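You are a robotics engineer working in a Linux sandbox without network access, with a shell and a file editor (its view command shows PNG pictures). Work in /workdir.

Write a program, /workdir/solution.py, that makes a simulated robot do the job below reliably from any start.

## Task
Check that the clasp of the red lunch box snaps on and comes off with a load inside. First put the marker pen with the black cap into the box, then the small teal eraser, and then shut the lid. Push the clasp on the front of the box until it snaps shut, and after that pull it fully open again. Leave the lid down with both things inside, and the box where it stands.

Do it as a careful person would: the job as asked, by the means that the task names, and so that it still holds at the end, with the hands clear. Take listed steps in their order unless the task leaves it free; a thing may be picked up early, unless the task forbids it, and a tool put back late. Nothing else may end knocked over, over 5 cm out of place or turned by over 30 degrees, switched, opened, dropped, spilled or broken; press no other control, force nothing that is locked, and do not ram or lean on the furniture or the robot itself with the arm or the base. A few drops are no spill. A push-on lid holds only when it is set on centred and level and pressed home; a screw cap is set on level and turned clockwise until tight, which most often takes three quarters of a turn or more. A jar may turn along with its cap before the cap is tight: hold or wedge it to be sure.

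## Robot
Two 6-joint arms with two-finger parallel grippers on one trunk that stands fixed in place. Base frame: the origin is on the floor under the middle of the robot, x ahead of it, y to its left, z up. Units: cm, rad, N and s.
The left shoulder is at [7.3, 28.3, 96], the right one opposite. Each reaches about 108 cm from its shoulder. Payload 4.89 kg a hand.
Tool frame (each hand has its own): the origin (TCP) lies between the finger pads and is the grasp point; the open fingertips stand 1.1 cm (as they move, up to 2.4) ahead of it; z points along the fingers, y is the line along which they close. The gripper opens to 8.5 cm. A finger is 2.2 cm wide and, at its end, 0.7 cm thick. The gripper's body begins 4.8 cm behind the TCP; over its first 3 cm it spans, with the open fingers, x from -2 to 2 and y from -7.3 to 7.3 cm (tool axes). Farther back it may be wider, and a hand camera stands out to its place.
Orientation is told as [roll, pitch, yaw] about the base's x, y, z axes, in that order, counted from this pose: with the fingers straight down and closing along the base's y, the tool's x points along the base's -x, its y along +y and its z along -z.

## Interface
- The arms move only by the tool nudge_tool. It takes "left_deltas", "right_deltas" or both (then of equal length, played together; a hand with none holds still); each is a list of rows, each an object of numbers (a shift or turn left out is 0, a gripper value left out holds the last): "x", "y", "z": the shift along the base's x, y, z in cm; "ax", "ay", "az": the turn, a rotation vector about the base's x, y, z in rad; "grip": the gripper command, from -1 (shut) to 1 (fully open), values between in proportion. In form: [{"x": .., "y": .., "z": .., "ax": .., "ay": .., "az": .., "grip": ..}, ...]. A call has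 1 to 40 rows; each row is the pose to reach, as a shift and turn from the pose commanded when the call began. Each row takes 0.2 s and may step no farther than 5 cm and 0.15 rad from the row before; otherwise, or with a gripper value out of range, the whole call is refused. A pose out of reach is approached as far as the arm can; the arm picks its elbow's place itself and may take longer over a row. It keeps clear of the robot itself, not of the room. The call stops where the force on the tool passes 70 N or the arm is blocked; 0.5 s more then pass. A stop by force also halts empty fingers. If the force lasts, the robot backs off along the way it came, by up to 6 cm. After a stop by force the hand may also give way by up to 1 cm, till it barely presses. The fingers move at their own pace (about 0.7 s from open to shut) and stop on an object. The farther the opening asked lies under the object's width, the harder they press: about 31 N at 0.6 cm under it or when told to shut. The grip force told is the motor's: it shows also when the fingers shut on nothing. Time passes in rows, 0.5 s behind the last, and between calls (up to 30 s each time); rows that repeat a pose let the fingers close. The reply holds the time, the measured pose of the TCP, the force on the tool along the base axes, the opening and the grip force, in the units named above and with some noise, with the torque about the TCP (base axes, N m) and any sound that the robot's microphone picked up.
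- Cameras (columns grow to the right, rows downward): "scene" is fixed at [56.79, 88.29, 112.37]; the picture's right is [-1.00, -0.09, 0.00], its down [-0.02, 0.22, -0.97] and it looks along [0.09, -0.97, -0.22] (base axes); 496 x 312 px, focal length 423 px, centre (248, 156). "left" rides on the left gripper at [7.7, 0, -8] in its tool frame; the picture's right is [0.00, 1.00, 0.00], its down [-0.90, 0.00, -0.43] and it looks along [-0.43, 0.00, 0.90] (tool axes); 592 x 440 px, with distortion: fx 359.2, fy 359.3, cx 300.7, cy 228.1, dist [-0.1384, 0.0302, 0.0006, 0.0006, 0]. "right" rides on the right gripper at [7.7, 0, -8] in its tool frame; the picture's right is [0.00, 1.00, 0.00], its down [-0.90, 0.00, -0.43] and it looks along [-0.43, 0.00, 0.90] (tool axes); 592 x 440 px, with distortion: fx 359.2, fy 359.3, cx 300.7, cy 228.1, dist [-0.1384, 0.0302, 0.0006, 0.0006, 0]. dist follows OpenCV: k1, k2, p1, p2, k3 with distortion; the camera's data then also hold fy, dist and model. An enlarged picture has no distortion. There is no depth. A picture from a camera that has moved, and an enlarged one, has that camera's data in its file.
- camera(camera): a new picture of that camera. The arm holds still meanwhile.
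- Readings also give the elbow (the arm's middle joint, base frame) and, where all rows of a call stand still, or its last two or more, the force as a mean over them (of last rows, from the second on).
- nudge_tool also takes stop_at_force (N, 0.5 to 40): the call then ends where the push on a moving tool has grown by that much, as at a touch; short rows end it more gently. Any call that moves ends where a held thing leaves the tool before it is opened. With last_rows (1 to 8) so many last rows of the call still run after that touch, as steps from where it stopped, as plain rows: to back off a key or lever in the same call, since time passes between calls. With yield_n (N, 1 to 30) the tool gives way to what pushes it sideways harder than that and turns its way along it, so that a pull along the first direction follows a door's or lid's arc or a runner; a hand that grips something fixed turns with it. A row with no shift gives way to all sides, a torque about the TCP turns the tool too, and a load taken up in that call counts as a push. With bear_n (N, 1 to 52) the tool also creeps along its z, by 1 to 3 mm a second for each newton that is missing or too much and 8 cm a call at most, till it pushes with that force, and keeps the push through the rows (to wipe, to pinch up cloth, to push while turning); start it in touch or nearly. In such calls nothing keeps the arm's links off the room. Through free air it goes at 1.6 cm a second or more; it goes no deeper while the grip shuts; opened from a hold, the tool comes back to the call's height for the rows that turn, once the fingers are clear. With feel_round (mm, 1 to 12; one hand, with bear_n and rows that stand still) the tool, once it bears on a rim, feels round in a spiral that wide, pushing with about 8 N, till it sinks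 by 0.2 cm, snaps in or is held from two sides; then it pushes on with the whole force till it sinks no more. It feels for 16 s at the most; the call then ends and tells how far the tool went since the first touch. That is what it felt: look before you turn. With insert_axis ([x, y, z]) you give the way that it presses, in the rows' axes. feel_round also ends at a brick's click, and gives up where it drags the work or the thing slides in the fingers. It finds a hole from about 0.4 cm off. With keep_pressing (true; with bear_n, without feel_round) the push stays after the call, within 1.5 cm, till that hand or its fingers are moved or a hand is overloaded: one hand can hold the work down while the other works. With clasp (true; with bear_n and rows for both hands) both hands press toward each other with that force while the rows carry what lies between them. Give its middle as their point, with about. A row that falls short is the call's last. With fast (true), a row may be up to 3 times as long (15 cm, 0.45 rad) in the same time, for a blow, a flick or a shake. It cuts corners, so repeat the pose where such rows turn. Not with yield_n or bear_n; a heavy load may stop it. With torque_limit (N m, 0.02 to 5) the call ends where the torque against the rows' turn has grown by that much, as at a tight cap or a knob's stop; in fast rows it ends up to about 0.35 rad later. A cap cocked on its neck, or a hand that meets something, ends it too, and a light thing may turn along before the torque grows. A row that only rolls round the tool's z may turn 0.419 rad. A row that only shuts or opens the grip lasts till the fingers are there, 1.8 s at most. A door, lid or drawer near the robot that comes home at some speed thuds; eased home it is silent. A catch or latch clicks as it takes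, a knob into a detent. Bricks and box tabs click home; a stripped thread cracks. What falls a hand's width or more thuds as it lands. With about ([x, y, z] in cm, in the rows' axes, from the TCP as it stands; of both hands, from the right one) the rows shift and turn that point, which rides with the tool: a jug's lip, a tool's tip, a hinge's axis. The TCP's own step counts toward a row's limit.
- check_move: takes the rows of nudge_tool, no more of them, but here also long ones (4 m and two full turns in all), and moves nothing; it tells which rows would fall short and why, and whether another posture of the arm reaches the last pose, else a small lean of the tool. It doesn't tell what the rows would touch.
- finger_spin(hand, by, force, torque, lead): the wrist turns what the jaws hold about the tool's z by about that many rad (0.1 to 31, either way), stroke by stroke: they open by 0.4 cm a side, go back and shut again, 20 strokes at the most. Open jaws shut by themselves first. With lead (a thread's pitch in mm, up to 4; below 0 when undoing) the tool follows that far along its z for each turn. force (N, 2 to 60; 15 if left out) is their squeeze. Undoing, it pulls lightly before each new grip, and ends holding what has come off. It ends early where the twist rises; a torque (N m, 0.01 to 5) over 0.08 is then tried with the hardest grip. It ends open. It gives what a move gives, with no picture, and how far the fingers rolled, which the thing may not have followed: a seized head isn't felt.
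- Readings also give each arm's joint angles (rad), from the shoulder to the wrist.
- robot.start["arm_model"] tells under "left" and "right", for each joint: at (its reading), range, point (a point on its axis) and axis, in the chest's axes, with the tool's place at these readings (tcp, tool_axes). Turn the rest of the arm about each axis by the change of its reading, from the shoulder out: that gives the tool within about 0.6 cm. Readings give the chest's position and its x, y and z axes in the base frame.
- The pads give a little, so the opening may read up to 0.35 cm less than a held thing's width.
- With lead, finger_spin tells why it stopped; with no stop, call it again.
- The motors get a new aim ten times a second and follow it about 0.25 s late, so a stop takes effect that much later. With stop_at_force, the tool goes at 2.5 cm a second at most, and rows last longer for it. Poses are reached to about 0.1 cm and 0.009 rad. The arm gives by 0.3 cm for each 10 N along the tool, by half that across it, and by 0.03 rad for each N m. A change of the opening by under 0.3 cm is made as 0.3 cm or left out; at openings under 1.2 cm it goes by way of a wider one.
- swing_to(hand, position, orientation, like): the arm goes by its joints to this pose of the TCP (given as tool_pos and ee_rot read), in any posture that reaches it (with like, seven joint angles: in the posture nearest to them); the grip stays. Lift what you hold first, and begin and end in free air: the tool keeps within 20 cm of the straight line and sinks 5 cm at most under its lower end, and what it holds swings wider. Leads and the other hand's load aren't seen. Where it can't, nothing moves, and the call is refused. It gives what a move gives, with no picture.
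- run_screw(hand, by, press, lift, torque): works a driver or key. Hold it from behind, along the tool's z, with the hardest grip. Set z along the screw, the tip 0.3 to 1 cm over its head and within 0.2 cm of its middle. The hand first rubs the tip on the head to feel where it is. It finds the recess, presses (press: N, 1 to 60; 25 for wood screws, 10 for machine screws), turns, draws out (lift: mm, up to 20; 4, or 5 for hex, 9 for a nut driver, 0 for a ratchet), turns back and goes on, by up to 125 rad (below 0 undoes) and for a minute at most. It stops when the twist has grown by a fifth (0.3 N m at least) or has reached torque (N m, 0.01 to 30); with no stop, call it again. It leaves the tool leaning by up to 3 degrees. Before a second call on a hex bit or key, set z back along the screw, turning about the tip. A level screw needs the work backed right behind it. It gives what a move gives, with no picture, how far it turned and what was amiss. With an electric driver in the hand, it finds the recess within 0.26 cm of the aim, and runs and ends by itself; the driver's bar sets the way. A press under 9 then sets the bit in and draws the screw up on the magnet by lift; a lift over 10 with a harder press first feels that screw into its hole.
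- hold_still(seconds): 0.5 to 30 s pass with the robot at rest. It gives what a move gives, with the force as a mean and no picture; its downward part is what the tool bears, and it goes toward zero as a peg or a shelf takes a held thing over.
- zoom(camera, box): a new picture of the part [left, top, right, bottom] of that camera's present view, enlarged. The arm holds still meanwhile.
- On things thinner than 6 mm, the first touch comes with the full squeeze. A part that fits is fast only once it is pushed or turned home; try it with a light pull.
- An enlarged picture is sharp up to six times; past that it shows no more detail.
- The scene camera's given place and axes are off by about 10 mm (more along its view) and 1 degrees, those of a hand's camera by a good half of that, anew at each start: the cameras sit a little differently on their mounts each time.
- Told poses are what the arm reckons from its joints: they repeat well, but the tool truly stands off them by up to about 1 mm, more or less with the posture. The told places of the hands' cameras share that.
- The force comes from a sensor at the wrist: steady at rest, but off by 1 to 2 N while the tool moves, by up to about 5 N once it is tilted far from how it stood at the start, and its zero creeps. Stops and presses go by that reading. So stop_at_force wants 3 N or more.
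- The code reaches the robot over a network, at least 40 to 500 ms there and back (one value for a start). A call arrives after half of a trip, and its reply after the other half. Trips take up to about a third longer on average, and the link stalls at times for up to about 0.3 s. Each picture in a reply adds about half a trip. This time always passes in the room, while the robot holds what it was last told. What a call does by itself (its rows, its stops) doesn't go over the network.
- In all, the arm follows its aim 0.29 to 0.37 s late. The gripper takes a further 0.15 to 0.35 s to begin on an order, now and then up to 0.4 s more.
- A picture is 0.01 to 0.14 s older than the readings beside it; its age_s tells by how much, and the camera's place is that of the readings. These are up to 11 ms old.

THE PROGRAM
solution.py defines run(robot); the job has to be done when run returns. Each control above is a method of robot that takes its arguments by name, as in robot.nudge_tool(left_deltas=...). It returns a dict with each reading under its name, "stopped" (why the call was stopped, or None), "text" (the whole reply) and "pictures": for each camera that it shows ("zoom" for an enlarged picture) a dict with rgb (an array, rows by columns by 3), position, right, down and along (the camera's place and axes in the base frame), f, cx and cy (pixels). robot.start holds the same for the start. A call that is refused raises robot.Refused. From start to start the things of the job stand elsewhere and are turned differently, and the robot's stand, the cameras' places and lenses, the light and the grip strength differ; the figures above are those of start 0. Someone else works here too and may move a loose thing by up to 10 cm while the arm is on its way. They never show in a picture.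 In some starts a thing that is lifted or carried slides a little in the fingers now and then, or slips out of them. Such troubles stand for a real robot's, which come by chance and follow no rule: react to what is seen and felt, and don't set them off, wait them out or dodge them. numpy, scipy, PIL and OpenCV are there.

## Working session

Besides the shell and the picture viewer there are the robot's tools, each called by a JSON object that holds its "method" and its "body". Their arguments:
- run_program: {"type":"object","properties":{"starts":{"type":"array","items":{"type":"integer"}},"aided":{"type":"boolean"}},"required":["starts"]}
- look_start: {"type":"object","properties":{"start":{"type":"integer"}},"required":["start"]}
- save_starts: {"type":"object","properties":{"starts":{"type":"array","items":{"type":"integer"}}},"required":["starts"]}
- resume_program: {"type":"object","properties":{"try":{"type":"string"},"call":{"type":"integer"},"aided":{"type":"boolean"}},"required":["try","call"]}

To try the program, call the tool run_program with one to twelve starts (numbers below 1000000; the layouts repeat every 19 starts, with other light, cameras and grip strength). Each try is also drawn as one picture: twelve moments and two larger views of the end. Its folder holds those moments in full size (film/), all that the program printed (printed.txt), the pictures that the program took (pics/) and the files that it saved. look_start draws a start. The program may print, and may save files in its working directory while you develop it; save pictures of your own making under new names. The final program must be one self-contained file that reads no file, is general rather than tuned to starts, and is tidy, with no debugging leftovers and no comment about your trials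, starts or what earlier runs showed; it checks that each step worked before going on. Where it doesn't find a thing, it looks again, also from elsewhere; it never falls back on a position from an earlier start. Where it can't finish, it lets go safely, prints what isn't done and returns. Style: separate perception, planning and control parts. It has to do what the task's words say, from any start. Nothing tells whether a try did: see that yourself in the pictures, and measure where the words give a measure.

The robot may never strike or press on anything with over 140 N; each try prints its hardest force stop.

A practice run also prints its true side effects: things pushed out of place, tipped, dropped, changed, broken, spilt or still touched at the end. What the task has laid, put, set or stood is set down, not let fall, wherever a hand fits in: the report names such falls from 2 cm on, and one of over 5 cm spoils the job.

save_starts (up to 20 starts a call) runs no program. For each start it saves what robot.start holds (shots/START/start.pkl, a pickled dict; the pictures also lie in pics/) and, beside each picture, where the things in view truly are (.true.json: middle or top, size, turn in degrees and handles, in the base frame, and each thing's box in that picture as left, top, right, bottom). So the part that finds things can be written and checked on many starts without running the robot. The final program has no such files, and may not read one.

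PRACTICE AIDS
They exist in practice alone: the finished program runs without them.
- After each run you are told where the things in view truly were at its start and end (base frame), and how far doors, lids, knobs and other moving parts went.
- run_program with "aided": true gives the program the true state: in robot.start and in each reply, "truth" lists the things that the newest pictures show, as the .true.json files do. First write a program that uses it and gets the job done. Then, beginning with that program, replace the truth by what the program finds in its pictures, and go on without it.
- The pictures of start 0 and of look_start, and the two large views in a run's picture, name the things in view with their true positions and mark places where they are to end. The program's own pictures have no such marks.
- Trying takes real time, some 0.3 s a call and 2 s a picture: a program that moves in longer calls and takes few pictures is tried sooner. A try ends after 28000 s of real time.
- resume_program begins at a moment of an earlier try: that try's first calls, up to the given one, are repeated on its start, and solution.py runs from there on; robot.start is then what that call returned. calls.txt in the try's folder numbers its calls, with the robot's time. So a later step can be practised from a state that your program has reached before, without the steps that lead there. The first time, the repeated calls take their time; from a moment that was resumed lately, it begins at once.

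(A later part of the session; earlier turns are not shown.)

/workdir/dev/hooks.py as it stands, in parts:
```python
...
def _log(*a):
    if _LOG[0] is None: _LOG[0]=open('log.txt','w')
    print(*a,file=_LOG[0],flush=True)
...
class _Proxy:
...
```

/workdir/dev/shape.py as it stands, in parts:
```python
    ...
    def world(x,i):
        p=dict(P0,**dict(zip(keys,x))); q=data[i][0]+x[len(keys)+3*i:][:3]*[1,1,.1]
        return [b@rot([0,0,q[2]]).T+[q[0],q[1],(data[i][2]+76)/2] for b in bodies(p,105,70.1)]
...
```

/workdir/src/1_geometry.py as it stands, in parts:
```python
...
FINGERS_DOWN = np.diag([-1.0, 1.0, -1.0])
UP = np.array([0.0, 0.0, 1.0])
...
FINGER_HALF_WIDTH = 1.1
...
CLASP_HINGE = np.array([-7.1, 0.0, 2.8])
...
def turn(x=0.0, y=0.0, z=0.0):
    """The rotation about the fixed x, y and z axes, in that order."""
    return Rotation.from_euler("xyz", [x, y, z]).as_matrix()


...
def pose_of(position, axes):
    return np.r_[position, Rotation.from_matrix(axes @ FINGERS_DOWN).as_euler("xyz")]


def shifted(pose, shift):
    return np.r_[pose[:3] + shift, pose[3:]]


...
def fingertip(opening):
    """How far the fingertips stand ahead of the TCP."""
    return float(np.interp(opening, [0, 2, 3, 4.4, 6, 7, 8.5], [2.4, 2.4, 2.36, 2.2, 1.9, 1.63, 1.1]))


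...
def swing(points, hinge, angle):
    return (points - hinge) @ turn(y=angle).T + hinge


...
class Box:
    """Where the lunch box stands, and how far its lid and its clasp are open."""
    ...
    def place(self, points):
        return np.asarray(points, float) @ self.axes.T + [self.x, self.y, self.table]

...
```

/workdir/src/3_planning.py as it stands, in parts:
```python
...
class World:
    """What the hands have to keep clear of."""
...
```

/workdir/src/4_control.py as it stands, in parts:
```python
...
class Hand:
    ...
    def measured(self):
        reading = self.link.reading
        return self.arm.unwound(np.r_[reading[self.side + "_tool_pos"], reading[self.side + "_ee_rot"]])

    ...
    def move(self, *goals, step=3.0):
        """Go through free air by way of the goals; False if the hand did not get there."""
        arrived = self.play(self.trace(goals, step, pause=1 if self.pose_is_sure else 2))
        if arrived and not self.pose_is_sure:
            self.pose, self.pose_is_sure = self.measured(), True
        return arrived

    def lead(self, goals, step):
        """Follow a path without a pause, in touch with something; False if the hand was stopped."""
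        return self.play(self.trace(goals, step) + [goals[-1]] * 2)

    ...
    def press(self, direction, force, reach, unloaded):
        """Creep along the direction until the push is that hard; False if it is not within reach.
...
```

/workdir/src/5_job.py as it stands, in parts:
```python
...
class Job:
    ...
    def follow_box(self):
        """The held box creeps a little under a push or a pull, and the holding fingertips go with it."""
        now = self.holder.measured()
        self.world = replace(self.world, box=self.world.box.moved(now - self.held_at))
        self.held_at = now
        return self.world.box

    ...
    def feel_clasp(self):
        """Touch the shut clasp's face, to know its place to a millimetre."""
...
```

```bash
cd /workdir; cat src/5_job.py; cat dev/hooks.py; cat build.sh; cat dev/x_zoom.py
```

```text
# ======================================================================================================
# The job
# ======================================================================================================

HOLD_FORCE = 45.0
CLASP_FORCE_LIMIT = 50.0
TOUCH_FORCE = 3.5
LIFT = 3.0
OVER_RIM = 6.0


class Job:
    def __init__(self, robot):
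        self.link = Link(robot)
        self.hands = {side: Hand(self.link, side) for side in ("left", "right")}
        self.arms = [hand.arm for hand in self.hands.values()]
        self.world = None
        self.last_seen = {}
        self.holder = self.worker = self.held_at = None

    # ---- getting about ---------------------------------------------------------------------------------

    def try_travel(self, hand, goal, opening=None, load=None):
        """Go to the goal by a clear route; the fingers take the opening on the way."""
        span = hand.width if opening is None else max(opening, hand.width)
        route = plan_route(self.world, hand.arm, hand.pose, hand.arm.unwound(goal), span, load)
        if route is None:
            return False
        if opening is not None:
            hand.opening = opening
        return hand.move(*route, step=3.5 if load is None else 2.0)

    def travel(self, hand, goal, opening=None):
        if not self.try_travel(hand, goal, opening):
            raise Trouble(f"the {hand.side} hand found no way to its next place")

    def rest(self, hand):
        if norm(hand.pose - hand.arm.rest()) > 1:
            self.travel(hand, hand.arm.rest())

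    def call_on(self, arm):
        """The hand of that arm, with the other one out of its way."""
        for hand in self.hands.values():
            if hand.arm is not arm:
                self.rest(hand)
        return self.hands[arm.side]

    def nearest_hand(self, point):
        return self.call_on(min(self.arms, key=lambda arm: norm(arm.base[:2] - point[:2])))

    # ---- looking ---------------------------------------------------------------------------------------

    def views_of(self, hand, aim, stances):
        """Pictures of aim, one by one, from those stances (distance, yaw, pitch) that the hand can take."""
        for stance in stances:
            pose = view_pose(hand.arm, aim, *stance)
            if (self.world.clearance(hand.arm, pose, FULL_OPENING) > 2
                    and self.try_travel(hand, pose, FULL_OPENING)):
                yield hand.look()

    def survey(self):
        """Find the table, calibrate both hand cameras on it, and find the box and the two things."""
        views = {side: [hand.view(self.link.robot.start["pictures"][side])] for side, hand in self.hands.items()}
        table = self.survey_table(views)
        self.world = World(table, spot_box(sum(views.values(), []), table))
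        heights = []
        for side in ("right", "left"):
            hand = self.call_on(self.hands[side].arm)
            aim = hand.arm.base * [1, 0.4, 0] + [68, 0, table]
            stances = [(40, 1.2, 0), (40, 0, -0.35), (40, -1.2, 0), (32, 0.6, -0.2), (32, -0.6, -0.2)]
            result = None
            for count, view in enumerate(self.views_of(hand, aim, stances), 1):
                views[side].append(view)
                result = calibrate(views[side], table) if count >= 3 else None
                if result:
                    break
            if result is None:
                raise Trouble(f"the {side} camera could not be calibrated")
            hand.mount = result[0]
            heights.append(result[1])
        table = float(np.mean(heights))
        views = views["left"] + views["right"]
        rough = self.world.box or spot_box(views, table)
        box = rough and measure_box(views, replace(rough, table=table))
        self.world = World(table, box or rough)
        if box is None:
            self.search_box()
        for kind in (MARKER, ERASER):
            found = [find_item(view, kind, table, view.ground(UP[None], table)[0], 35) for view in views]
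            self.note(kind, max(found, key=lambda sighting: sighting[1])[0])

    def survey_table(self, views):
        """The table's rough height, from pictures taken some way apart."""
        for shift in ([6, 7, 3], [6, -7, 0], [0, -8, 0]):
            for side, hand in self.hands.items():
                outward = np.array([1, np.sign(hand.arm.base[1]), 1])
                hand.move(hand.arm.within_reach(shifted(hand.pose, outward * shift)))
                views[side].append(hand.look())
            table = find_table(list(views.values()))
            if table is not None:
                return table
        raise Trouble("the table was not found")

    def sweep(self, first_aim=None):
        """Pictures from ever new places: of first_aim, then of the whole table."""
        table = self.world.table
        if first_aim is not None:
            yield from self.views_of(self.nearest_hand(first_aim), first_aim, [(30, 0, 0), (36, 1.0, 0), (36, -1.0, 0)])
        for across, ahead in block((-0.3, -0.8, 0.1, 0.7), (64, 80)):
            aim = np.array([self.arms[0].base[0] + ahead, across * abs(self.arms[0].base[1]), table])
            yield from self.views_of(self.nearest_hand(aim), aim, [(40, 0, -0.1)])

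    def search_box(self):
        known = self.world.box
        for view in self.sweep(known and known.place([3, 0, 3])):
            rough = spot_box([view], self.world.table)
            if rough and self.see_box(view, rough):
                return
        raise Trouble("the lunch box was not found")

    def see_box(self, view, guess=None):
        box = measure_box([view], guess or self.world.box)
        if box:
            self.world = replace(self.world, box=box)
        return box is not None

    def note(self, kind, item):
        """Keep where a thing lies; None if that is no longer known."""
        self.world = self.world.without(kind)
        if item:
            self.world = replace(self.world, items=self.world.items + (item,))
            self.last_seen[kind] = item.centre

    def see_item(self, view, kind, middle, radius):
        item, _ = find_item(view, kind, self.world.table, middle, radius)
        if item and self.world.box.holds(item):
            item, _ = find_item(view, kind, self.world.table + BOX_FLOOR, item.centre, 3)
        if item:
            self.note(kind, item)
        return item

    def locate(self, kind):
        for item in self.world.items:
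            if item.kind == kind:
                return item
        for view in self.sweep(self.last_seen.get(kind)):
            item = self.see_item(view, kind, view.ground(UP[None], self.world.table)[0], 35)
            if item:
                return item
        raise Trouble(f"the {kind.name} was not found")

    def inspect_box(self, hand):
        """Measure the box from above; gives the picture."""
        box = self.world.box
        stances = [(distance, box.yaw + yaw, -0.1) for distance, yaw in ((36, 0), (36, 0.7), (40, -0.7))]
        for view in self.views_of(hand, box.place([1 if box.lid > 1 else -3, 0, 2]), stances):
            if self.see_box(view):
                return view
        self.search_box()
        return None

    # ---- putting a thing in ------------------------------------------------------------------------------

    def put_in(self, kind):
        for _ in range(10):
            item = self.locate(kind)
            if self.world.box.holds(item):
                return
            plan = plan_transfer(self.world, self.arms, item)
            if plan is None:
                raise Trouble(f"no hand can get at the {kind.name}")
            hand = self.call_on(plan.arm)
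            if self.pick_up(hand, item, plan.grasp):
                self.lay_down(hand, plan, load_spheres(item, plan.grasp))
        raise Trouble(f"the {kind.name} could not be put in")

    def pick_up(self, hand, item, grasp):
        """Look again from close by, feel down to the table and grip.  False if it has to be tried anew."""
        kind = item.kind
        self.travel(hand, backed(grasp, LOOK_BACK), PICK_OPENING)
        self.note(kind, None)
        seen = self.see_item(hand.look(), kind, item.centre, 14)
        if seen is None:
            return False
        spin = wrap(seen.yaw - item.yaw, np.pi)
        if norm((seen.centre - item.centre)[:2]) > 1.5 or abs(spin) > deg(12):
            return False
        grasp = carried(grasp, item.centre, seen.centre, spin)
        self.note(kind, None)
        hand.move(backed(grasp, LOOK_BACK - 3))
        touched = hand.feel(backed(grasp, -1.1), slow_for=2.0)
        table = lowest_finger_corner(hand.measured(), hand.width)
        if touched and abs(table - self.world.table) < 0.6:
            self.world = replace(self.world, table=table, box=replace(self.world.box, table=table))
            hand.move(shifted(grasp, (table + TIP_CLEARANCE - lowest_finger_corner(grasp, kind.waist)) * UP), step=0.3)
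            hand.set_opening(0)
            if self.grips(hand, kind) and hand.move(shifted(hand.pose, LIFT * UP), step=1.0) and self.grips(hand, kind):
                return True
            hand.set_opening(PICK_OPENING)
        hand.move(backed(hand.pose, 5), step=1.5)
        return False

    @staticmethod
    def grips(hand, kind):
        return hand.opening == 0 and kind.height - 0.6 < hand.width < kind.width + 0.6

    def lay_down(self, hand, plan, load):
        """Carry the thing low to its place, lower it until it touches, let go and look at it."""
        kind, place, box = plan.target.kind, plan.place, self.world.box
        if self.try_travel(hand, shifted(place, OVER_RIM * UP), load=load) and self.grips(hand, kind):
            if box.holds(plan.target) and self.see_box(hand.look()):
                now = self.world.box
                place = carried(place, box.place([0, 0, 0]), now.place([0, 0, 0]), now.yaw - box.yaw)
                hand.move(shifted(place, OVER_RIM * UP))
            hand.feel(shifted(place, -0.7 * UP))
        elif self.grips(hand, kind):
            raise Trouble(f"the {kind.name} could not be carried to the box")
        self.let_go(hand, kind)
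        self.travel(hand, backed(shifted(hand.pose, -OVER_RIM * UP), LOOK_BACK + 1), PICK_OPENING)
        self.see_item(hand.look(), kind, self.last_seen[kind], 14)

    def let_go(self, hand, kind):
        self.last_seen[kind] = hand.pose[:3]
        hand.set_opening(kind.waist + RELEASE_MARGIN)
        hand.move(shifted(hand.pose, OVER_RIM * UP), step=1.2)

    # ---- the lid -----------------------------------------------------------------------------------------

    def check_load(self):
        """See the box from above with both things in it; whatever is missing is fetched."""
        for _ in range(3):
            view = self.inspect_box(self.nearest_hand(self.world.box.place([0, 0, 0])))
            middle = self.world.box.place([0, 0, 0])
            missing = []
            for kind in (MARKER, ERASER):
                self.note(kind, None)
                if view:
                    self.see_item(view, kind, middle, 14)
                if not self.world.box.holds(self.locate(kind)):
                    missing.append(kind)
            if not missing:
                return
            for kind in missing:
                self.put_in(kind)
        raise Trouble("the two things do not stay in the box")

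    def shut_lid(self):
        self.check_load()
        for _ in range(3):
            box = self.world.box
            plan = plan_lid(self.arms, box)
            if plan is None:
                raise Trouble("no hand can reach the lid")
            arm, before, poses = plan
            hand = self.call_on(arm)
            self.travel(hand, before, LID_OPENING)
            hand.move(poses[0], step=1.5)
            hand.lead(poses[1:], 1.0)
            hand.lead([shifted(hand.pose, box.axes @ [-2, 0, 0.3])], 0.3)
            hand.move(shifted(hand.pose, box.axes @ [-3, 0, 8]))
            self.choose_roles()
            self.inspect_box(self.call_on(self.worker.arm))
            if self.world.box.lid < deg(5):
                return
        raise Trouble("the lid did not shut")

    # ---- the clasp ---------------------------------------------------------------------------------------

    def choose_roles(self):
        roles = plan_clasp_roles(self.arms, self.world.box)
        if roles is None:
            raise Trouble("the hands cannot both reach the box")
        self.holder, self.worker = (self.hands[arm.side] for arm in roles)

    def stand_off(self):
        """Where the working hand waits before the clasp."""
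        box = self.world.box
        return shifted(push_pose(box, deg(70)), box.axes @ [-5, 0, 4])

    def hold_box(self):
        """Bring the working hand before the clasp, and bear down on the lid with the other."""
        hand, pose = self.holder, hold_pose(self.holder.arm, self.world.box)
        self.travel(self.worker, self.stand_off(), 0)
        self.travel(hand, shifted(pose, 3 * UP), 0)
        unloaded = hand.force
        touched = hand.feel(shifted(pose, -1.0 * UP), slow_for=1.8)
        self.held_at = hand.measured()
        if not (touched and hand.press(-UP, HOLD_FORCE, 5.0, unloaded)):
            raise Trouble("the box could not be held")

    def follow_box(self):
        """The held box creeps a little under a push or a pull, and the holding fingertips go with it."""
        now = self.holder.measured()
        self.world = replace(self.world, box=self.world.box.moved(now - self.held_at))
        self.held_at = now
        return self.world.box

    def release_box(self):
        self.follow_box()
        self.holder.lead([shifted(self.held_at, 1.0 * UP)], 0.3)
        self.holder.move(shifted(self.holder.pose, 5 * UP))
        self.held_at = None

    def snap_clasp(self):
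        self.hold_box()
        box, hand = self.follow_box(), self.worker
        inward = box.axes[:, 0]
        arc = [push_pose(box, angle) for angle in deg([70, 60, 50, 40, 30, 22, 14])]
        hand.move(shifted(arc[0], -1.5 * inward), step=1.5)
        unloaded, clicks = hand.force, self.link.clicks
        hand.lead(arc, 0.4)
        for _ in range(25):
            if self.link.clicks > clicks or (unloaded - hand.force) @ inward > CLASP_FORCE_LIMIT:
                break
            hand.lead([shifted(hand.pose, 0.2 * inward)], 0.2)
        hand.move(shifted(arc[-1], -1.0 * inward), step=0.4)
        if self.link.clicks == clicks:
            raise Trouble("the clasp did not snap")

    def feel_clasp(self):
        """Touch the shut clasp's face, to know its place to a millimetre."""
        box, hand = self.follow_box(), self.worker
        inward = box.axes[:, 0]
        hand.set_opening(0)
        hand.move(corner_pose(box, [CLASP_FACE - 1.6, 0, 4.3], 0), corner_pose(box, [CLASP_FACE - 0.6, 0, 4.3], 0), step=0.6)
        if not hand.press(inward, TOUCH_FORCE, 2.0, hand.force):
            raise Trouble("the clasp was not felt")
        box = self.follow_box()
        offset = (hand.measured() - corner_pose(box, [CLASP_FACE, 0, 4.3], 0))[:3] @ inward
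        self.world = replace(self.world, box=replace(box.moved(offset * inward), clasp=0.0))
        hand.move(corner_pose(box, [CLASP_FACE - 1.6, 0, 4.3], 0), step=0.6)

    def pull_off(self):
        """Pinch the clasp's tab and pull until the catch gives; False if the fingers slid off."""
        self.feel_clasp()
        box, hand = self.follow_box(), self.worker
        outward = box.axes @ [-0.95, 0, -0.31]
        hand.set_opening(TAB_WIDTH + 1.2)
        hand.move(shifted(tab_pose(box, 0), -1.2 * box.axes[:, 0]), tab_pose(box, 0), step=0.5)
        unloaded, peak = hand.force, 0.0
        hand.set_opening(0)
        for _ in range(25):
            pull = (unloaded - hand.force) @ outward
            way = (hand.measured() - tab_pose(self.follow_box(), 0))[:3] @ outward
            peak = max(peak, pull)
            if abs(hand.width - TAB_WIDTH) > 0.6 or pull > CLASP_FORCE_LIMIT or way > 2.0:
                break
            if way > 0.5 and pull < max(12.0, 0.7 * peak):
                box = self.world.box
                hand.lead([tab_pose(box, angle) for angle in np.linspace(way / 3.1, deg(70), 6)[1:]], 0.25)
                return True
            hand.lead([shifted(hand.pose, 0.2 * outward)], 0.2)
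        return False

    def lay_clasp_open(self):
        """Lead the loose clasp down to its stop; True if the stop is felt where it should be."""
        box, hand = self.follow_box(), self.worker
        hand.set_opening(CLASP_WIDTH + 1.4)
        hand.move(backed(hand.pose, 3), step=0.8)
        hand.set_opening(0)
        stop = stop_pose(box)
        hand.move(shifted(stop, 3.0 * UP), step=0.8)
        unloaded = hand.force
        hand.lead([shifted(stop, 0.6 * UP)], 0.25)
        felt = hand.press(-UP, TOUCH_FORCE, 1.6, unloaded) and abs(hand.measured()[2] - stop[2]) < 0.6
        hand.move(shifted(stop, 1.5 * UP), backed(shifted(stop, 1.5 * UP), 4), step=0.8)
        return felt

    def open_clasp(self):
        if not self.pull_off():
            raise Trouble("the clasp did not come off")
        if not self.lay_clasp_open():
            raise Trouble("the clasp is not fully open")
        self.release_box()
        self.inspect_box(self.call_on(self.worker.arm))
        if self.world.box.lid > deg(5):
            raise Trouble("the lid has not stayed down")

    # ---- the end -----------------------------------------------------------------------------------------

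    def clear_hands(self):
        for hand in self.hands.values():
            self.try_travel(hand, hand.arm.rest(), FULL_OPENING)


def run(robot):
    job = Job(robot)
    steps = [("find the box and the things", job.survey),
             ("put the marker pen in", lambda: job.put_in(MARKER)),
             ("put the eraser in", lambda: job.put_in(ERASER)),
             ("shut the lid", job.shut_lid),
             ("snap the clasp shut", job.snap_clasp),
             ("pull the clasp fully open", job.open_clasp)]
    for index, (_, step) in enumerate(steps):
        try:
            step()
        except Trouble as trouble:
            print(f"Stopped: {trouble}. Not done: {'; '.join(name for name, _ in steps[index:])}.")
            break
    else:
        print("Done: both things are in the box, the lid is down, and the clasp snapped shut and is open again.")
    job.clear_hands()


# ---------------- development hooks ----------------
import pickle as _pk, time as _tm, traceback as _tb, sys as _sys
np.set_printoptions(suppress=True,linewidth=220,precision=2)
_LOG=[None]; _TR={}; _OT=set(); _N=[0]
def _log(*a):
    if _LOG[0] is None: _LOG[0]=open('log.txt','w')
    print(*a,file=_LOG[0],flush=True)
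def _state(r):
    s=''
    for t in r.get('truth') or []:
        n=t['name']
        if n in('lunch box','marker pen','eraser'): v=(t['centre'],t['yaw'],t.get('tilt'))
        elif n in('lunch box lid','lunch box clasp'): v=t['now']
        else:
            k=(n,str(t.get('centre')),t.get('now'))
            if k not in _OT: _OT.add(k); print(_N[0],*k,file=open('others.txt','a'))
            continue
        if n not in _TR or _TR[n][0]!=v: s+=f' {n[10:] or n[:3]}={v}'
        _TR[n]=(v,t)
    return s
def _who():
    f=_sys._getframe(); o=[]
    while f:
        if isinstance(f.f_locals.get('self'),(Job,Hand)) and f.f_code.co_name not in('play','w','try_travel'): o.append(f.f_code.co_name)
        f=f.f_back
    return '<'.join(o[:3])
class _Proxy:
    def __init__(s,r): s._r=r; s.start=r.start; s.Refused=r.Refused; _log('start',_state(r.start)); _pk.dump(r.start,open('start.pkl','wb'))
    def nudge_tool(s,**k):
        r=s._r.nudge_tool(**k); _N[0]+=1; h='left' if 'left_deltas' in k else 'right'; o='right' if h=='left' else 'left'
        ex=[l[:200] for l in r['text'].split('\n') if not l.startswith(('left_','right_','time_s','chest','left joints','right joints')) and l.strip()]
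        F=r[o+'_wrist_force']
        _log(_N[0],f"t{r['time_s']:.0f}",_who(),h[0],len(k[h+'_deltas']),r[h+'_tool_pos'],'F',r[h+'_wrist_force'],'w',r[h+'_grip_width'],*(['g',r[h+'_grasp_force']] if r[h+'_grasp_force']>1 else []),*(["oF",F,r[o+"_tool_pos"][:2]] if norm(F)>8 else []),_state(r),*[e for e in ex if e not in('done',)])
        return r
    def camera(s,**k):
        r=s._r.camera(**k); _N[0]+=1; _log(_N[0],'camera',k['camera'],_state(r)); return r
_view=Hand.view
def _v(self,picture):
    v=_view(self,picture); v.tag=f'v{_N[0]:03d}{self.side[0]}'
    _pk.dump(dict(picture=picture,pose=v.pose,opening=v.opening,mount=self.mount,side=self.side,who=_who(),truth={k:x[1] for k,x in _TR.items()}),open(v.tag+'.pkl','wb'))
    return v
Hand.view=_v
def _berr(b):
    if b is None: return None
    o=np.array([b.x,b.y,np.degrees(b.yaw),np.degrees(b.lid)])
    if 'lunch box lid' not in _TR: return o
    ax=_TR['lunch box lid'][1]['axis']
    return 'err',o-[*_TR['lunch box'][1]['centre'][:2],np.degrees(np.arctan2(-ax[0],ax[1])),_TR['lunch box lid'][0]]
def _ierr(it):
    if it is None: return None
    if it.kind.name not in _TR: return it.centre,round(np.degrees(it.yaw))
    t=_TR[it.kind.name][1]
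    return 'err',it.centre-t['centre'],round(float(np.degrees(wrap(it.yaw-deg(t['yaw'])))),1)
def _wrap(name,show):
    f=globals()[name]
    def w(*a,**k):
        t=_tm.time(); r=f(*a,**k); m=show(a,r)
        if m is not None: _log('   *',name,m,f'{_tm.time()-t:.1f}s')
        return r
    globals()[name]=w
_wrap('find_table',lambda a,r:(r,))
_wrap('calibrate',lambda a,r:(r,))
_wrap('spot_box',lambda a,r:(_berr(r),))
_wrap('measure_box',lambda a,r:(a[0][-1].tag,_berr(r)))
0 and _wrap('measure_clasp',lambda a,r:(a[0].tag,r and round(np.degrees(r),1),_TR.get('lunch box clasp',[None])[0]))
_wrap('find_item',lambda a,r:None if r[0] is None and a[4]>30 else (a[0].tag,a[1].name,_ierr(r[0]),round(r[1],2)))
_wrap('plan_transfer',lambda a,r:(r and (r.arm.side,np.degrees(r.grasp[3:]).round(),np.degrees(r.place[3:]).round(),a[0].box.local(r.target.centre),round(r.cost,1)),))
_wrap('plan_route',lambda a,r:None if r else ('NO ROUTE',a[2],a[3]))
_run=run
def run(robot):
    try: _run(_Proxy(robot))
    except Exception:
        _log(_tb.format_exc()); print(_tb.format_exc()[-600:])
#!/bin/sh
cd /workdir
cat src/[0-9]*.py > solution.py
if [ "$1" != final ]; then cat dev/hooks.py >> solution.py; [ -n "$1" ] && cat "$1" >> solution.py; fi
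python -c "import ast;ast.parse(open('solution.py').read())" && wc -l solution.py

def run(robot):
    r=robot.start
    base=np.r_[r['right_tool_pos'],r['right_ee_rot']]
    robot.nudge_tool(right_deltas=[dict(x=-1.0*k,z=0.3*k) for k in (1,2,3,4,4)])
    def shot(cam,pt,half,name):
        p=robot.camera(camera=cam)['pictures'][cam]
        d=np.array(pt)-p['position']; z=d@p['along']
        x=p['cx']+p['f']*(d@p['right'])/z; y=p['cy']+p['f']*(d@p['down'])/z
        h,w=p['rgb'].shape[:2]
        b=[int(max(0,x-half)),int(max(0,y-half*.75)),int(min(w,x+half)),int(min(h,y+half*.75))]
        print(name,b)
        cv2.imwrite(name+'.png',robot.zoom(camera=cam,box=b)['pictures']['zoom']['rgb'][...,::-1])
    shot('scene',[67.5,26.5,80.5],26,'zs')
    shot('right',[67.5,26.5,80.5],110,'zr')
```

```bash
cd /workdir; cat dev/clasp.sh; cat dev/lg.sh; dev/clasp.sh 015_start16 230 | tail -40; ls dev
```

```text
#!/bin/sh
# clasp phase of a run, compact
sed -n '/press<hold_box/,$p' runs/$1/log.txt | sed -E 's/ (mar|era)=\([^)]*\)//g; s/<open_clasp//; s/<snap_clasp//; s/ t[0-9]+ / /; s/ g [0-9.]+//; s/, / /g; s/lun=\(\[([0-9.]+ -?[0-9.]+) [0-9.]+\]/lun=(\1/; s/(lead|move|set_opening)<//' | cut -c1-${2:-170}
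#!/bin/sh
# lg.sh run first last [width]: compact log between call numbers
awk -v a=$2 -v b=$3 '{if($1+0>0)n=$1+0; if(n>=a&&n<=b)print}' runs/$1/log.txt | sed -E 's/ t[0-9]+ / /; s/ g [0-9.]+//; s/, / /g; s/stopped in row ([0-9]+) \([a-z]+ hand\): (.{22}).*/STOP\1 \2/; s/array//g; s/np.float64//; s/  +/ /g' | cut -c1-${4:-210}
67 press<hold_box l 5 [74.67 25.08 85.81] F [-4.0 0.3 14.6] w 0.0 
68 press<hold_box l 5 [74.67 25.07 85.79] F [-7.9 1.1 29.1] w 0.0  clasp=70.3
69 press<hold_box l 4 [74.67 25.07 85.79] F [-9.7 1.4 37.2] w 0.0 
70 press<hold_box l 3 [74.67 25.07 85.78] F [-11.2 1.8 43.3] w 0.0 
71 press<hold_box l 3 [74.68 25.07 85.78] F [-12.2 2.2 47.4] w 0.0 
72 move r 5 [61.29 27.78 79.74] F [0.4 0.3 3.5] w 0.0 oF [-11.9 1.9 47.4] [74.69 25.07]  clasp=70.4
73 lead r 18 [64.28 27.2 82.31] F [0.3 0.1 3.3] w 0.0 oF [-11.4 2.0 47.3] [74.7 25.07]  clasp=7.0
74 lead r 3 [64.34 27.24 82.28] F [-1.8 0.3 3.1] w 0.0 oF [-11.1 1.8 47.1] [74.7 25.07]  clasp=6.5
75 lead r 3 [64.43 27.22 82.18] F [-4.3 0.7 3.4] w 0.0 oF [-11.0 1.9 46.9] [74.71 25.07]  lun=(74.9 25.1 -101.0 0) clasp=6.0
76 lead r 3 [64.5 27.2 82.21] F [-6.6 1.4 3.5] w 0.0 oF [-10.5 1.6 46.9] [74.72 25.07]  clasp=5.5
77 lead r 3 [64.61 27.19 82.12] F [-10.1 1.6 3.1] w 0.0 oF [-10.0 1.6 46.9] [74.72 25.06]  clasp=4.7
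78 lead r 3 [64.94 27.07 82.19] F [-6.9 2.8 3.5] w 0.0 oF [-8.0 1.0 45.9] [74.82 25.05]  lun=(75.0 25.1 -101.0 0) clasp=-0.0 heard: click
79 move r 6 [63.31 27.41 82.35] F [1.4 -0.1 3.3] w 0.0 oF [-7.7 0.9 46.4] [74.84 25.04] 
80 feel_clasp<pull_off r 6 [64.38 27.16 81.71] F [1.1 0.2 3.4] w 0.0 oF [-7.0 0.9 46.1] [74.86 25.04]  lun=(75.0 25.0 -101.0 0)
81 press<feel_clasp r 3 [64.57 27.17 81.71] F [0.6 -0.3 3.7] w 0.0 oF [-7.0 0.9 46.0] [74.87 25.04] 
82 press<feel_clasp r 3 [64.78 27.13 81.68] F [0.1 0.1 3.3] w 0.0 oF [-6.7 0.9 46.0] [74.86 25.05] 
83 press<feel_clasp r 3 [64.98 27.04 81.7] F [0.0 0.8 3.2] w 0.0 oF [-6.2 0.8 45.9] [74.87 25.05] 
84 press<feel_clasp r 3 [65.1 27.06 81.71] F [-2.1 0.1 3.6] w 0.0 oF [-5.8 0.6 45.7] [74.88 25.04] 
85 press<feel_clasp r 3 [65.13 27.06 81.72] F [-6.3 0.2 3.3] w 0.0 oF [-4.9 0.6 45.2] [74.9 25.04]  lun=(75.1 25.0 -101.0 0)
86 feel_clasp<pull_off r 5 [63.5 27.37 81.76] F [0.7 0.0 3.6] w 0.0 oF [-5.0 0.7 45.5] [74.94 25.04] 
87 pull_off r 1 [63.51 27.36 81.71] F [0.5 0.1 3.2] w 4.21 oF [-4.8 0.6 45.6] [74.95 25.04] 
88 pull_off r 9 [65.11 27.0 83.15] F [0.6 0.5 3.0] w 4.21 oF [-4.4 0.4 45.4] [74.96 25.04] 
89 pull_off r 1 [65.09 27.03 83.15] F [-2.2 -0.1 3.6] w 3.0 oF [-4.0 0.5 45.2] [74.97 25.04] 
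90 pull_off r 3 [65.08 27.03 83.15] F [3.5 0.3 3.6] w 3.0 oF [-4.0 0.5 45.3] [74.98 25.04]  clasp=0.1
91 pull_off r 3 [65.07 27.03 83.14] F [9.0 0.9 5.1] w 3.0 oF [-4.4 0.4 45.6] [74.97 25.03]  clasp=0.2
92 pull_off r 3 [65.06 27.05 83.12] F [11.6 0.4 4.1] w 3.0 oF [-5.1 0.3 46.2] [74.96 25.03] 
93 pull_off r 3 [65.02 27.06 83.12] F [14.7 -0.1 6.0] w 3.0 oF [-5.5 0.5 46.1] [74.95 25.03]  clasp=0.4
94 pull_off r 3 [64.79 27.1 83.1] F [15.4 -0.1 4.5] w 3.0 oF [-6.0 0.3 46.4] [74.93 25.03] 
95 pull_off r 3 [64.6 27.12 83.04] F [14.7 0.0 6.2] w 2.96 oF [-6.1 0.5 46.1] [74.91 25.03] 
96 pull_off r 3 [63.93 27.38 82.66] F [1.0 0.4 3.9] w 0.0  lun=(75.1 25.0 -101.0 0) clasp=0.0 stopped in row 3 (right hand): the held thing left the tool; the commanded pose is now the measured one
97 clear_hands l 20 [63.08 31.62 99.28] F [0.0 -0.2 1.0] w 8.5  lun=(75.1 25.0 -101.0 0) stops so far: 1 stopped in row 11 (left hand): the arm was blocked (arm near the other arm); the commanded pose is now the measured one
98 clear_hands r 25 [43.96 -42.02 114.05] F [0.0 0.2 -0.2] w 8.5  stops so far: 1
calib0.py
calib1.py
clasp.sh
events.py
hooks.py
items0.py
lg.sh
lib.py
mk_lid.py
mounts.pkl
shape.py
t_ev.py
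t_m.py
t_perc.py
t_plan.py
x_idle.py
x_lid.py
x_zoom.py
```

```bash
cd /workdir; cat > dev/x_thumb.py <<'EOF'

THUMB_LEAN=deg(48)
def thumb_pose(box,u,lean=THUMB_LEAN):
    axes = box.axes @ turn(y=-lean) @ FINGERS_DOWN
    return pose_of(box.place([u,0,5.9]) - axes @ [FINGER_HALF_WIDTH, 0, fingertip(0)], axes)
def run(robot):
    robot=_Proxy(robot)
    job=Job(robot)
    job.world=World(76.0,Box(75.08,25.0,76.0,deg(-11),0.0,0.0))
    job.holder,job.worker=job.hands['left'],job.hands['right']
    job.held_at=job.holder.measured()
    hand=job.worker; box=job.world.box
    job.feel_clasp()
    box=job.follow_box(); _log(box)
    out=-box.axes[:,0]
    p=thumb_pose(box,-7.9)
    hand.move(shifted(p,1.5*out+1.0*UP),shifted(p,0.6*UP),step=0.8)
    unloaded=hand.force
    hand.press(-UP,6,1.5,unloaded)
    ratio=0.5
    for N in np.arange(10,55,3.0):
        f=hand.force-unloaded
        off=box.axes.T@(hand.measured()-thumb_pose(job.follow_box(),0))[:3]
        _log('   N',round(f[2],1),'T',round(-f@out,1),'corner',off)
        if off[0]<-8.5: break
        step=np.clip((N-f[2])/30,-0.3,0.3)*-UP+np.clip((ratio*N+f@out)/30,-0.3,0.3)*out
        hand.lead([shifted(hand.pose,step)],0.3)
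EOF
./build.sh dev/x_thumb.py
```

```text
1516 solution.py
```

{"method": "resume_program", "body": {"try": "015_start16", "call": 86, "aided": true}}

```text
start 16: the program ran to its end; ended at 222 s after 19 calls; force stops 0; side effects: lunch box lid is still touched; lunch box clasp is still touched; lunch box clasp does not stay where it was left; picture: runs/017_start16/film.png
truly, at the start (base frame, cm): marker pen middle [83.9, -14.1, 76.9], turned 88.0 degrees; lunch box middle [74.8, 25.1, 78.1], turned -101.0 degrees; eraser middle [70.4, -14.3, 76.6], turned -167.0 degrees; lunch box lid middle [85.8, 22.9, 87.0], turned to 105.0 degrees (shut 0.0, open 105.0); lunch box clasp middle [66.3, 26.8, 78.8], turned to 70.1 degrees (shut 0.0, open 80.0)
truly, at the end (base frame, cm): lunch box middle [75.1, 25.0, 78.1], turned -101.0 degrees; lunch box lid middle [74.9, 25.1, 82.7], turned to -0.0 degrees (shut 0.0, open 105.0); lunch box clasp middle [67.0, 26.7, 79.9], turned to 25.8 degrees (shut 0.0, open 80.0); near lid corner tab middle [101.1, 24.8, 78.9], turned to 41.9 degrees (shut 90.0, open 0.0); near lid side flap middle [101.7, 18.9, 77.4], turned to 31.9 degrees (shut 90.0, open 0.0); near lid corner tab middle [100.0, 39.1, 76.1], turned to 0.0 degrees (shut 90.0, open 0.0); near front hook tab middle [96.5, 47.8, 79.0], turned to 36.0 degrees (shut 90.0, open 0.0); tuck flap middle [95.2, 48.4, 76.1], turned to 0.0 degrees (shut 90.0, open 0.0); tuck flap middle [97.1, 47.8, 76.2], turned to 0.0 degrees (shut 90.0, open 0.0); near lid corner tab middle [103.4, 39.5, 76.2], turned to 0.0 degrees (shut 90.0, open 0.0); front wall middle [98.3, 48.1, 77.2], turned to -0.1 degrees (shut 90.0, open 0.0); front wall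 middle [104.2, 40.8, 78.0], turned to 13.0 degrees (shut 90.0, open 0.0); tuck flap middle [98.2, 48.3, 76.3], turned to 0.0 degrees (shut 90.0, open 0.0); tuck flap middle [97.9, 49.6, 76.4], turned to 0.0 degrees (shut 90.0, open 0.0); front wall middle [102.2, 46.2, 77.4], turned to -0.0 degrees (shut 90.0, open 0.0); near front hook tab middle [94.6, 53.8, 77.9], turned to 18.0 degrees (shut 90.0, open 0.0)
truly, parts that move: lunch box lid turns from 0 (shut) to 105 (open) degrees: 105 at the start, -0 to 105 on the way, -0 at the end; lunch box clasp turns from 0 (shut) to 80 (open) degrees: 70.1 at the start, 0 to 70.1 on the way, 25.8 at the end; near lid corner tab turns from 90 (shut) to 0 (open) degrees: 41.9 at the start, 41.9 to 41.9 on the way, 41.9 at the end; near lid side flap turns from 90 (shut) to 0 (open) degrees: 31.9 at the start, 31.9 to 31.9 on the way, 31.9 at the end; near lid corner tab turns from 90 (shut) to 0 (open) degrees: 0 at the start, 0 to 0 on the way, 0 at the end; near front hook tab turns from 90 (shut) to 0 (open) degrees: 36 at the start, 36 to 36 on the way, 36 at the end; tuck flap turns from 90 (shut) to 0 (open) degrees: 0 at the start, 0 to 0 on the way, 0 at the end; tuck flap turns from 90 (shut) to 0 (open) degrees: 0 at the start, 0 to 0 on the way, 0 at the end
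```

```bash
cd /workdir; dev/lg.sh 017_start16 0 40 200 | sed -E 's/ (mar|era)=\([^)]*\)//g'
```

```text
start lun=([75.1 25.0 78.1] -101.0 0) lid=-0.0 clasp=0.0
1 move<feel_clasp r 5 [64.54 27.07 81.59] F [0.3 0.1 3.0] w 0.0 oF [-4.7 0.5 45.3] [74.95 25.01] 
2 lead<press<feel_clasp r 3 [64.78 27.05 81.59] F [0.4 -0.6 3.6] w 0.0 oF [-4.4 0.7 45.5] [74.95 25.01] 
3 lead<press<feel_clasp r 3 [64.99 26.94 81.58] F [0.2 0.1 2.7] w 0.0 oF [-4.2 0.6 45.4] [74.96 25.01] 
4 lead<press<feel_clasp r 3 [65.15 26.94 81.57] F [-1.3 -0.5 3.2] w 0.0 oF [-3.9 0.5 45.1] [74.97 25.01] 
5 lead<press<feel_clasp r 3 [65.19 26.95 81.58] F [-6.7 -0.5 3.4] w 0.0 oF [-3.4 0.4 44.9] [74.98 25.01]
6 move<feel_clasp r 4 [63.67 27.23 81.55] F [1.5 0.2 2.6] w 0.0 oF [-3.3 0.4 45.2] [74.99 25.01] 
Box(x=(75.08878660194037) y=np.float64(25.008011073055446) table=76.0 yaw=np.float64(-0.19198621771937624) lid=0.0 clasp=0.0)
7 move r 9 [66.3 26.69 84.89] F [1.2 -0.2 5.1] w 0.0 oF [-3.0 0.4 45.1] [74.99 25.02] 
8 lead<press r 3 [66.28 26.73 84.67] F [0.9 -0.1 5.4] w 0.0 oF [-3.1 0.2 45.1] [74.99 25.02] lun=([75.2 25.0 78.1] -101.0 0)
9 lead<press r 3 [66.35 26.72 84.48] F [1.0 0.2 4.4] w 0.0 oF [-3.0 0.3 45.3] [75.0 25.02] 
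10 lead<press r 3 [66.32 26.79 84.36] F [1.2 0.5 4.6] w 0.0 oF [-2.7 0.5 45.1] [75.0 25.02] 
11 lead<press r 3 [66.32 26.76 84.33] F [-0.1 0.2 8.2] w 0.0 oF [-2.4 0.3 44.8] [75.01 25.02] 
12 lead<press r 3 [66.31 26.77 84.32] F [0.8 -1.8 11.6] w 0.0 oF [-2.2 0.6 44.5] [75.01 25.02] 
 N 6.5 T -0.1 corner [-7.92 0.04 -0. ]
13 lead r 3 [66.31 26.74 84.28] F [4.7 -0.7 13.2] w 0.0 oF [-2.1 0.6 44.7] [75.01 25.03] clasp=0.1
 N 8.1 T 3.5 corner [-7.92 0. -0.04]
14 lead r 3 [66.23 26.75 84.28] F [7.3 0.5 16.6] w 0.0 oF [-2.5 0.4 44.7] [75.0 25.03] clasp=0.2
 N 11.5 T 5.9 corner [-7.99 -0. -0.04]
15 lead r 3 [66.22 26.76 84.27] F [6.7 -2.2 18.5] w 0.0 oF [-2.5 0.9 44.7] [75.0 25.03] 
 N 13.4 T 5.8 corner [-8. 0.01 -0.05]
16 lead r 3 [66.15 26.77 84.26] F [9.2 -0.9 21.7] w 0.0 oF [-2.6 0.9 44.7] [74.99 25.03] clasp=0.3
 N 16.6 T 8.0 corner [-8.06 0. -0.06]
17 lead r 3 [66.12 26.77 84.25] F [9.9 -1.7 24.7] w 0.0 oF [-2.8 0.9 44.8] [74.98 25.03] lun=([75.1 25.0 78.1] -101.0 0) clasp=0.4
 N 19.6 T 8.8 corner [-8.08 0. -0.07]
18 lead r 3 [66.01 26.78 84.26] F [11.8 -1.2 26.4] w 0.0 oF [-3.2 1.1 44.6] [74.97 25.04] 
 N 21.3 T 10.6 corner [-8.18 -0.02 -0.06]
19 lead r 3 [64.96 27.06 83.53] F [-13.0 -2.9 19.4] w 0.0 oF [-1.9 1.0 44.0] [74.98 25.04] clasp=25.8
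 N 14.3 T -13.4 corner [-9.27 0.05 -0.79]
```

```bash
cd /workdir; cat > dev/x_thumb.py <<'EOF'

THUMB_LEAN=deg(48)
def thumb_pose(box,angle,depth=0.0):
    axes = box.axes @ turn(y=-THUMB_LEAN) @ FINGERS_DOWN
    spot = swing(np.array([-7.85, 0, 5.9 - depth]), CLASP_HINGE, -angle)
    return pose_of(box.place(spot) - axes @ [FINGER_HALF_WIDTH, 0, fingertip(0)], axes)
def run(robot):
    robot=_Proxy(robot)
    job=Job(robot)
    job.world=World(76.0,Box(75.08,25.0,76.0,deg(-11),0.0,0.0))
    job.holder,job.worker=job.hands['left'],job.hands['right']
    job.held_at=job.holder.measured()
    hand=job.worker; box=job.world.box
    job.feel_clasp()
    box=job.follow_box(); _log(box)
    out=-box.axes[:,0]
    p=thumb_pose(box,0)
    hand.move(shifted(p,1.5*out+1.0*UP),shifted(p,0.5*UP),step=0.8)
    unloaded=hand.force
    def show():
        f=hand.force-unloaded
        off=box.axes.T@(hand.measured()-thumb_pose(job.follow_box(),0))[:3]+[-7.85,0,5.9]
        _log('   N',round(f[2],1),'T',round(-f@out,1),'corner',off)
        return off
    hand.press(-UP,5,1.5,unloaded)
    for N in np.arange(10,58,4.0):
        off=show()
        if off[0]<-8.5: break
        step=np.clip((N*(0.38*out-UP)-(unloaded-hand.force))/28,-0.3,0.3)
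        hand.lead([shifted(hand.pose,step)],0.3)
    for a in range(30,85,8):
        hand.lead([thumb_pose(box,deg(a),0.3)],0.25); show()
EOF
./build.sh dev/x_thumb.py
```

```text
1521 solution.py
```

{"method": "resume_program", "body": {"try": "015_start16", "call": 86, "aided": true}}

```text
start 16: the program ran to its end; ended at 230 s after 24 calls; force stops 0; side effects: lunch box lid is still touched; lunch box clasp is still touched; picture: runs/018_start16/film.png
truly, at the start (base frame, cm): marker pen middle [83.9, -14.1, 76.9], turned 88.0 degrees; lunch box middle [74.8, 25.1, 78.1], turned -101.0 degrees; eraser middle [70.4, -14.3, 76.6], turned -167.0 degrees; lunch box lid middle [85.8, 22.9, 87.0], turned to 105.0 degrees (shut 0.0, open 105.0); lunch box clasp middle [66.3, 26.8, 78.8], turned to 70.1 degrees (shut 0.0, open 80.0)
truly, at the end (base frame, cm): lunch box middle [75.3, 25.0, 78.1], turned -101.0 degrees; lunch box lid middle [75.0, 25.1, 82.7], turned to -0.0 degrees (shut 0.0, open 105.0); lunch box clasp middle [66.8, 26.8, 78.5], turned to 80.0 degrees (shut 0.0, open 80.0); near lid corner tab middle [101.1, 24.8, 78.9], turned to 41.9 degrees (shut 90.0, open 0.0); near lid side flap middle [101.7, 18.9, 77.4], turned to 31.9 degrees (shut 90.0, open 0.0); near lid corner tab middle [100.0, 39.1, 76.1], turned to 0.0 degrees (shut 90.0, open 0.0); near front hook tab middle [96.5, 47.8, 79.0], turned to 36.0 degrees (shut 90.0, open 0.0); tuck flap middle [95.2, 48.4, 76.1], turned to 0.0 degrees (shut 90.0, open 0.0); tuck flap middle [97.1, 47.8, 76.2], turned to 0.0 degrees (shut 90.0, open 0.0); near lid corner tab middle [103.4, 39.5, 76.2], turned to 0.0 degrees (shut 90.0, open 0.0); front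 wall middle [98.3, 48.1, 77.2], turned to -0.1 degrees (shut 90.0, open 0.0); front wall middle [104.2, 40.8, 78.0], turned to 13.0 degrees (shut 90.0, open 0.0); tuck flap middle [98.2, 48.3, 76.3], turned to 0.0 degrees (shut 90.0, open 0.0); tuck flap middle [97.9, 49.6, 76.4], turned to 0.0 degrees (shut 90.0, open 0.0); front wall middle [102.2, 46.2, 77.4], turned to -0.0 degrees (shut 90.0, open 0.0); near front hook tab middle [94.6, 53.8, 77.9], turned to 18.0 degrees (shut 90.0, open 0.0)
truly, parts that move: lunch box lid turns from 0 (shut) to 105 (open) degrees: 105 at the start, -0 to 105 on the way, -0 at the end; lunch box clasp turns from 0 (shut) to 80 (open) degrees: 70.1 at the start, 0 to 80 on the way, 80 at the end; near lid corner tab turns from 90 (shut) to 0 (open) degrees: 41.9 at the start, 41.9 to 41.9 on the way, 41.9 at the end; near lid side flap turns from 90 (shut) to 0 (open) degrees: 31.9 at the start, 31.9 to 31.9 on the way, 31.9 at the end; near lid corner tab turns from 90 (shut) to 0 (open) degrees: 0 at the start, 0 to 0 on the way, 0 at the end; near front hook tab turns from 90 (shut) to 0 (open) degrees: 36 at the start, 36 to 36 on the way, 36 at the end; tuck flap turns from 90 (shut) to 0 (open) degrees: 0 at the start, 0 to 0 on the way, 0 at the end; tuck flap turns from 90 (shut) to 0 (open) degrees: 0 at the start, 0 to 0 on the way, 0 at the end
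```

```bash
cd /workdir; dev/lg.sh 018_start16 7 40 200 | sed -E 's/ (mar|era)=\([^)]*\)//g; s/oF.*\] (lun|clasp)/\1/; s/oF.*//'
```

```text
7 move r 9 [66.37 26.7 84.79] F [0.8 0.0 4.7] w 0.0 
8 lead<press r 3 [66.32 26.76 84.55] F [0.8 -0.4 4.9] w 0.0 lun=([75.2 25.0 78.1] -101.0 0)
9 lead<press r 3 [66.4 26.75 84.45] F [0.7 0.2 4.3] w 0.0 
10 lead<press r 3 [66.32 26.75 84.33] F [0.4 0.4 7.8] w 0.0 
11 lead<press r 3 [66.32 26.75 84.32] F [-0.1 -0.4 11.1] w 0.0 
 N 6.4 T -0.8 corner [-7.91 0.02 5.9 ]
12 lead r 3 [66.3 26.74 84.31] F [3.3 0.5 12.6] w 0.0 clasp=0.1
 N 7.9 T 2.4 corner [-7.93 0.01 5.89]
13 lead r 3 [66.29 26.75 84.29] F [5.3 -1.2 16.1] w 0.0 clasp=0.2
 N 11.4 T 4.6 corner [-7.93 0.02 5.87]
14 lead r 3 [66.22 26.74 84.26] F [8.4 -0.6 20.8] w 0.0 clasp=0.3
 N 16.1 T 7.6 corner [-7.99 -0.01 5.84]
15 lead r 3 [66.21 26.75 84.25] F [6.7 -3.3 24.3] w 0.0 
 N 19.6 T 6.4 corner [-8. -0. 5.83]
16 lead r 3 [66.18 26.75 84.24] F [9.7 -2.7 27.2] w 0.0 lun=([75.1 25.0 78.1] -101.0 0) clasp=0.4
 N 22.5 T 9.3 corner [-8.02 -0.01 5.82]
17 lead r 3 [65.11 27.0 83.63] F [-14.1 -2.0 21.6] w 0.0 clasp=25.8
 N 16.9 T -14.2 corner [-9.11 0.02 5.21]
18 lead r 6 [64.89 27.05 83.39] F [-3.5 -0.3 9.3] w 0.0 lun=([75.2 25.0 78.1] -101.0 0) clasp=31.6
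 N 4.6 T -4.2 corner [-9.37 0.04 4.97]
19 lead r 4 [64.64 27.11 83.08] F [-2.3 1.7 7.7] w 0.0 clasp=39.6
 N 3.0 T -3.4 corner [-9.64 0.04 4.66]
20 lead r 4 [64.41 27.15 82.69] F [-2.5 0.5 7.2] w 0.0 clasp=47.6
 N 2.5 T -3.3 corner [-9.88 0.04 4.27]
21 lead r 4 [64.19 27.19 82.37] F [-3.7 2.1 8.5] w 0.0 clasp=54.8
 N 3.8 T -4.8 corner [-10.11 0.03 3.95]
22 lead r 4 [63.97 27.26 82.0] F [-6.5 0.1 9.6] w 0.0 clasp=62.9
 N 4.9 T -7.2 corner [-10.36 0.05 3.58]
23 lead r 4 [63.8 27.28 81.58] F [-10.7 0.0 9.2] w 0.0 clasp=71.9
 N 4.5 T -11.3 corner [-10.54 0.03 3.16]
24 lead r 4 [63.79 27.28 81.22] F [-10.4 2.0 9.6] w 0.0 lun=([75.3 25.0 78.1] -101.0 0) clasp=80.0
 N 4.9 T -11.4 corner [-10.57 0.03 2.8 ]
```

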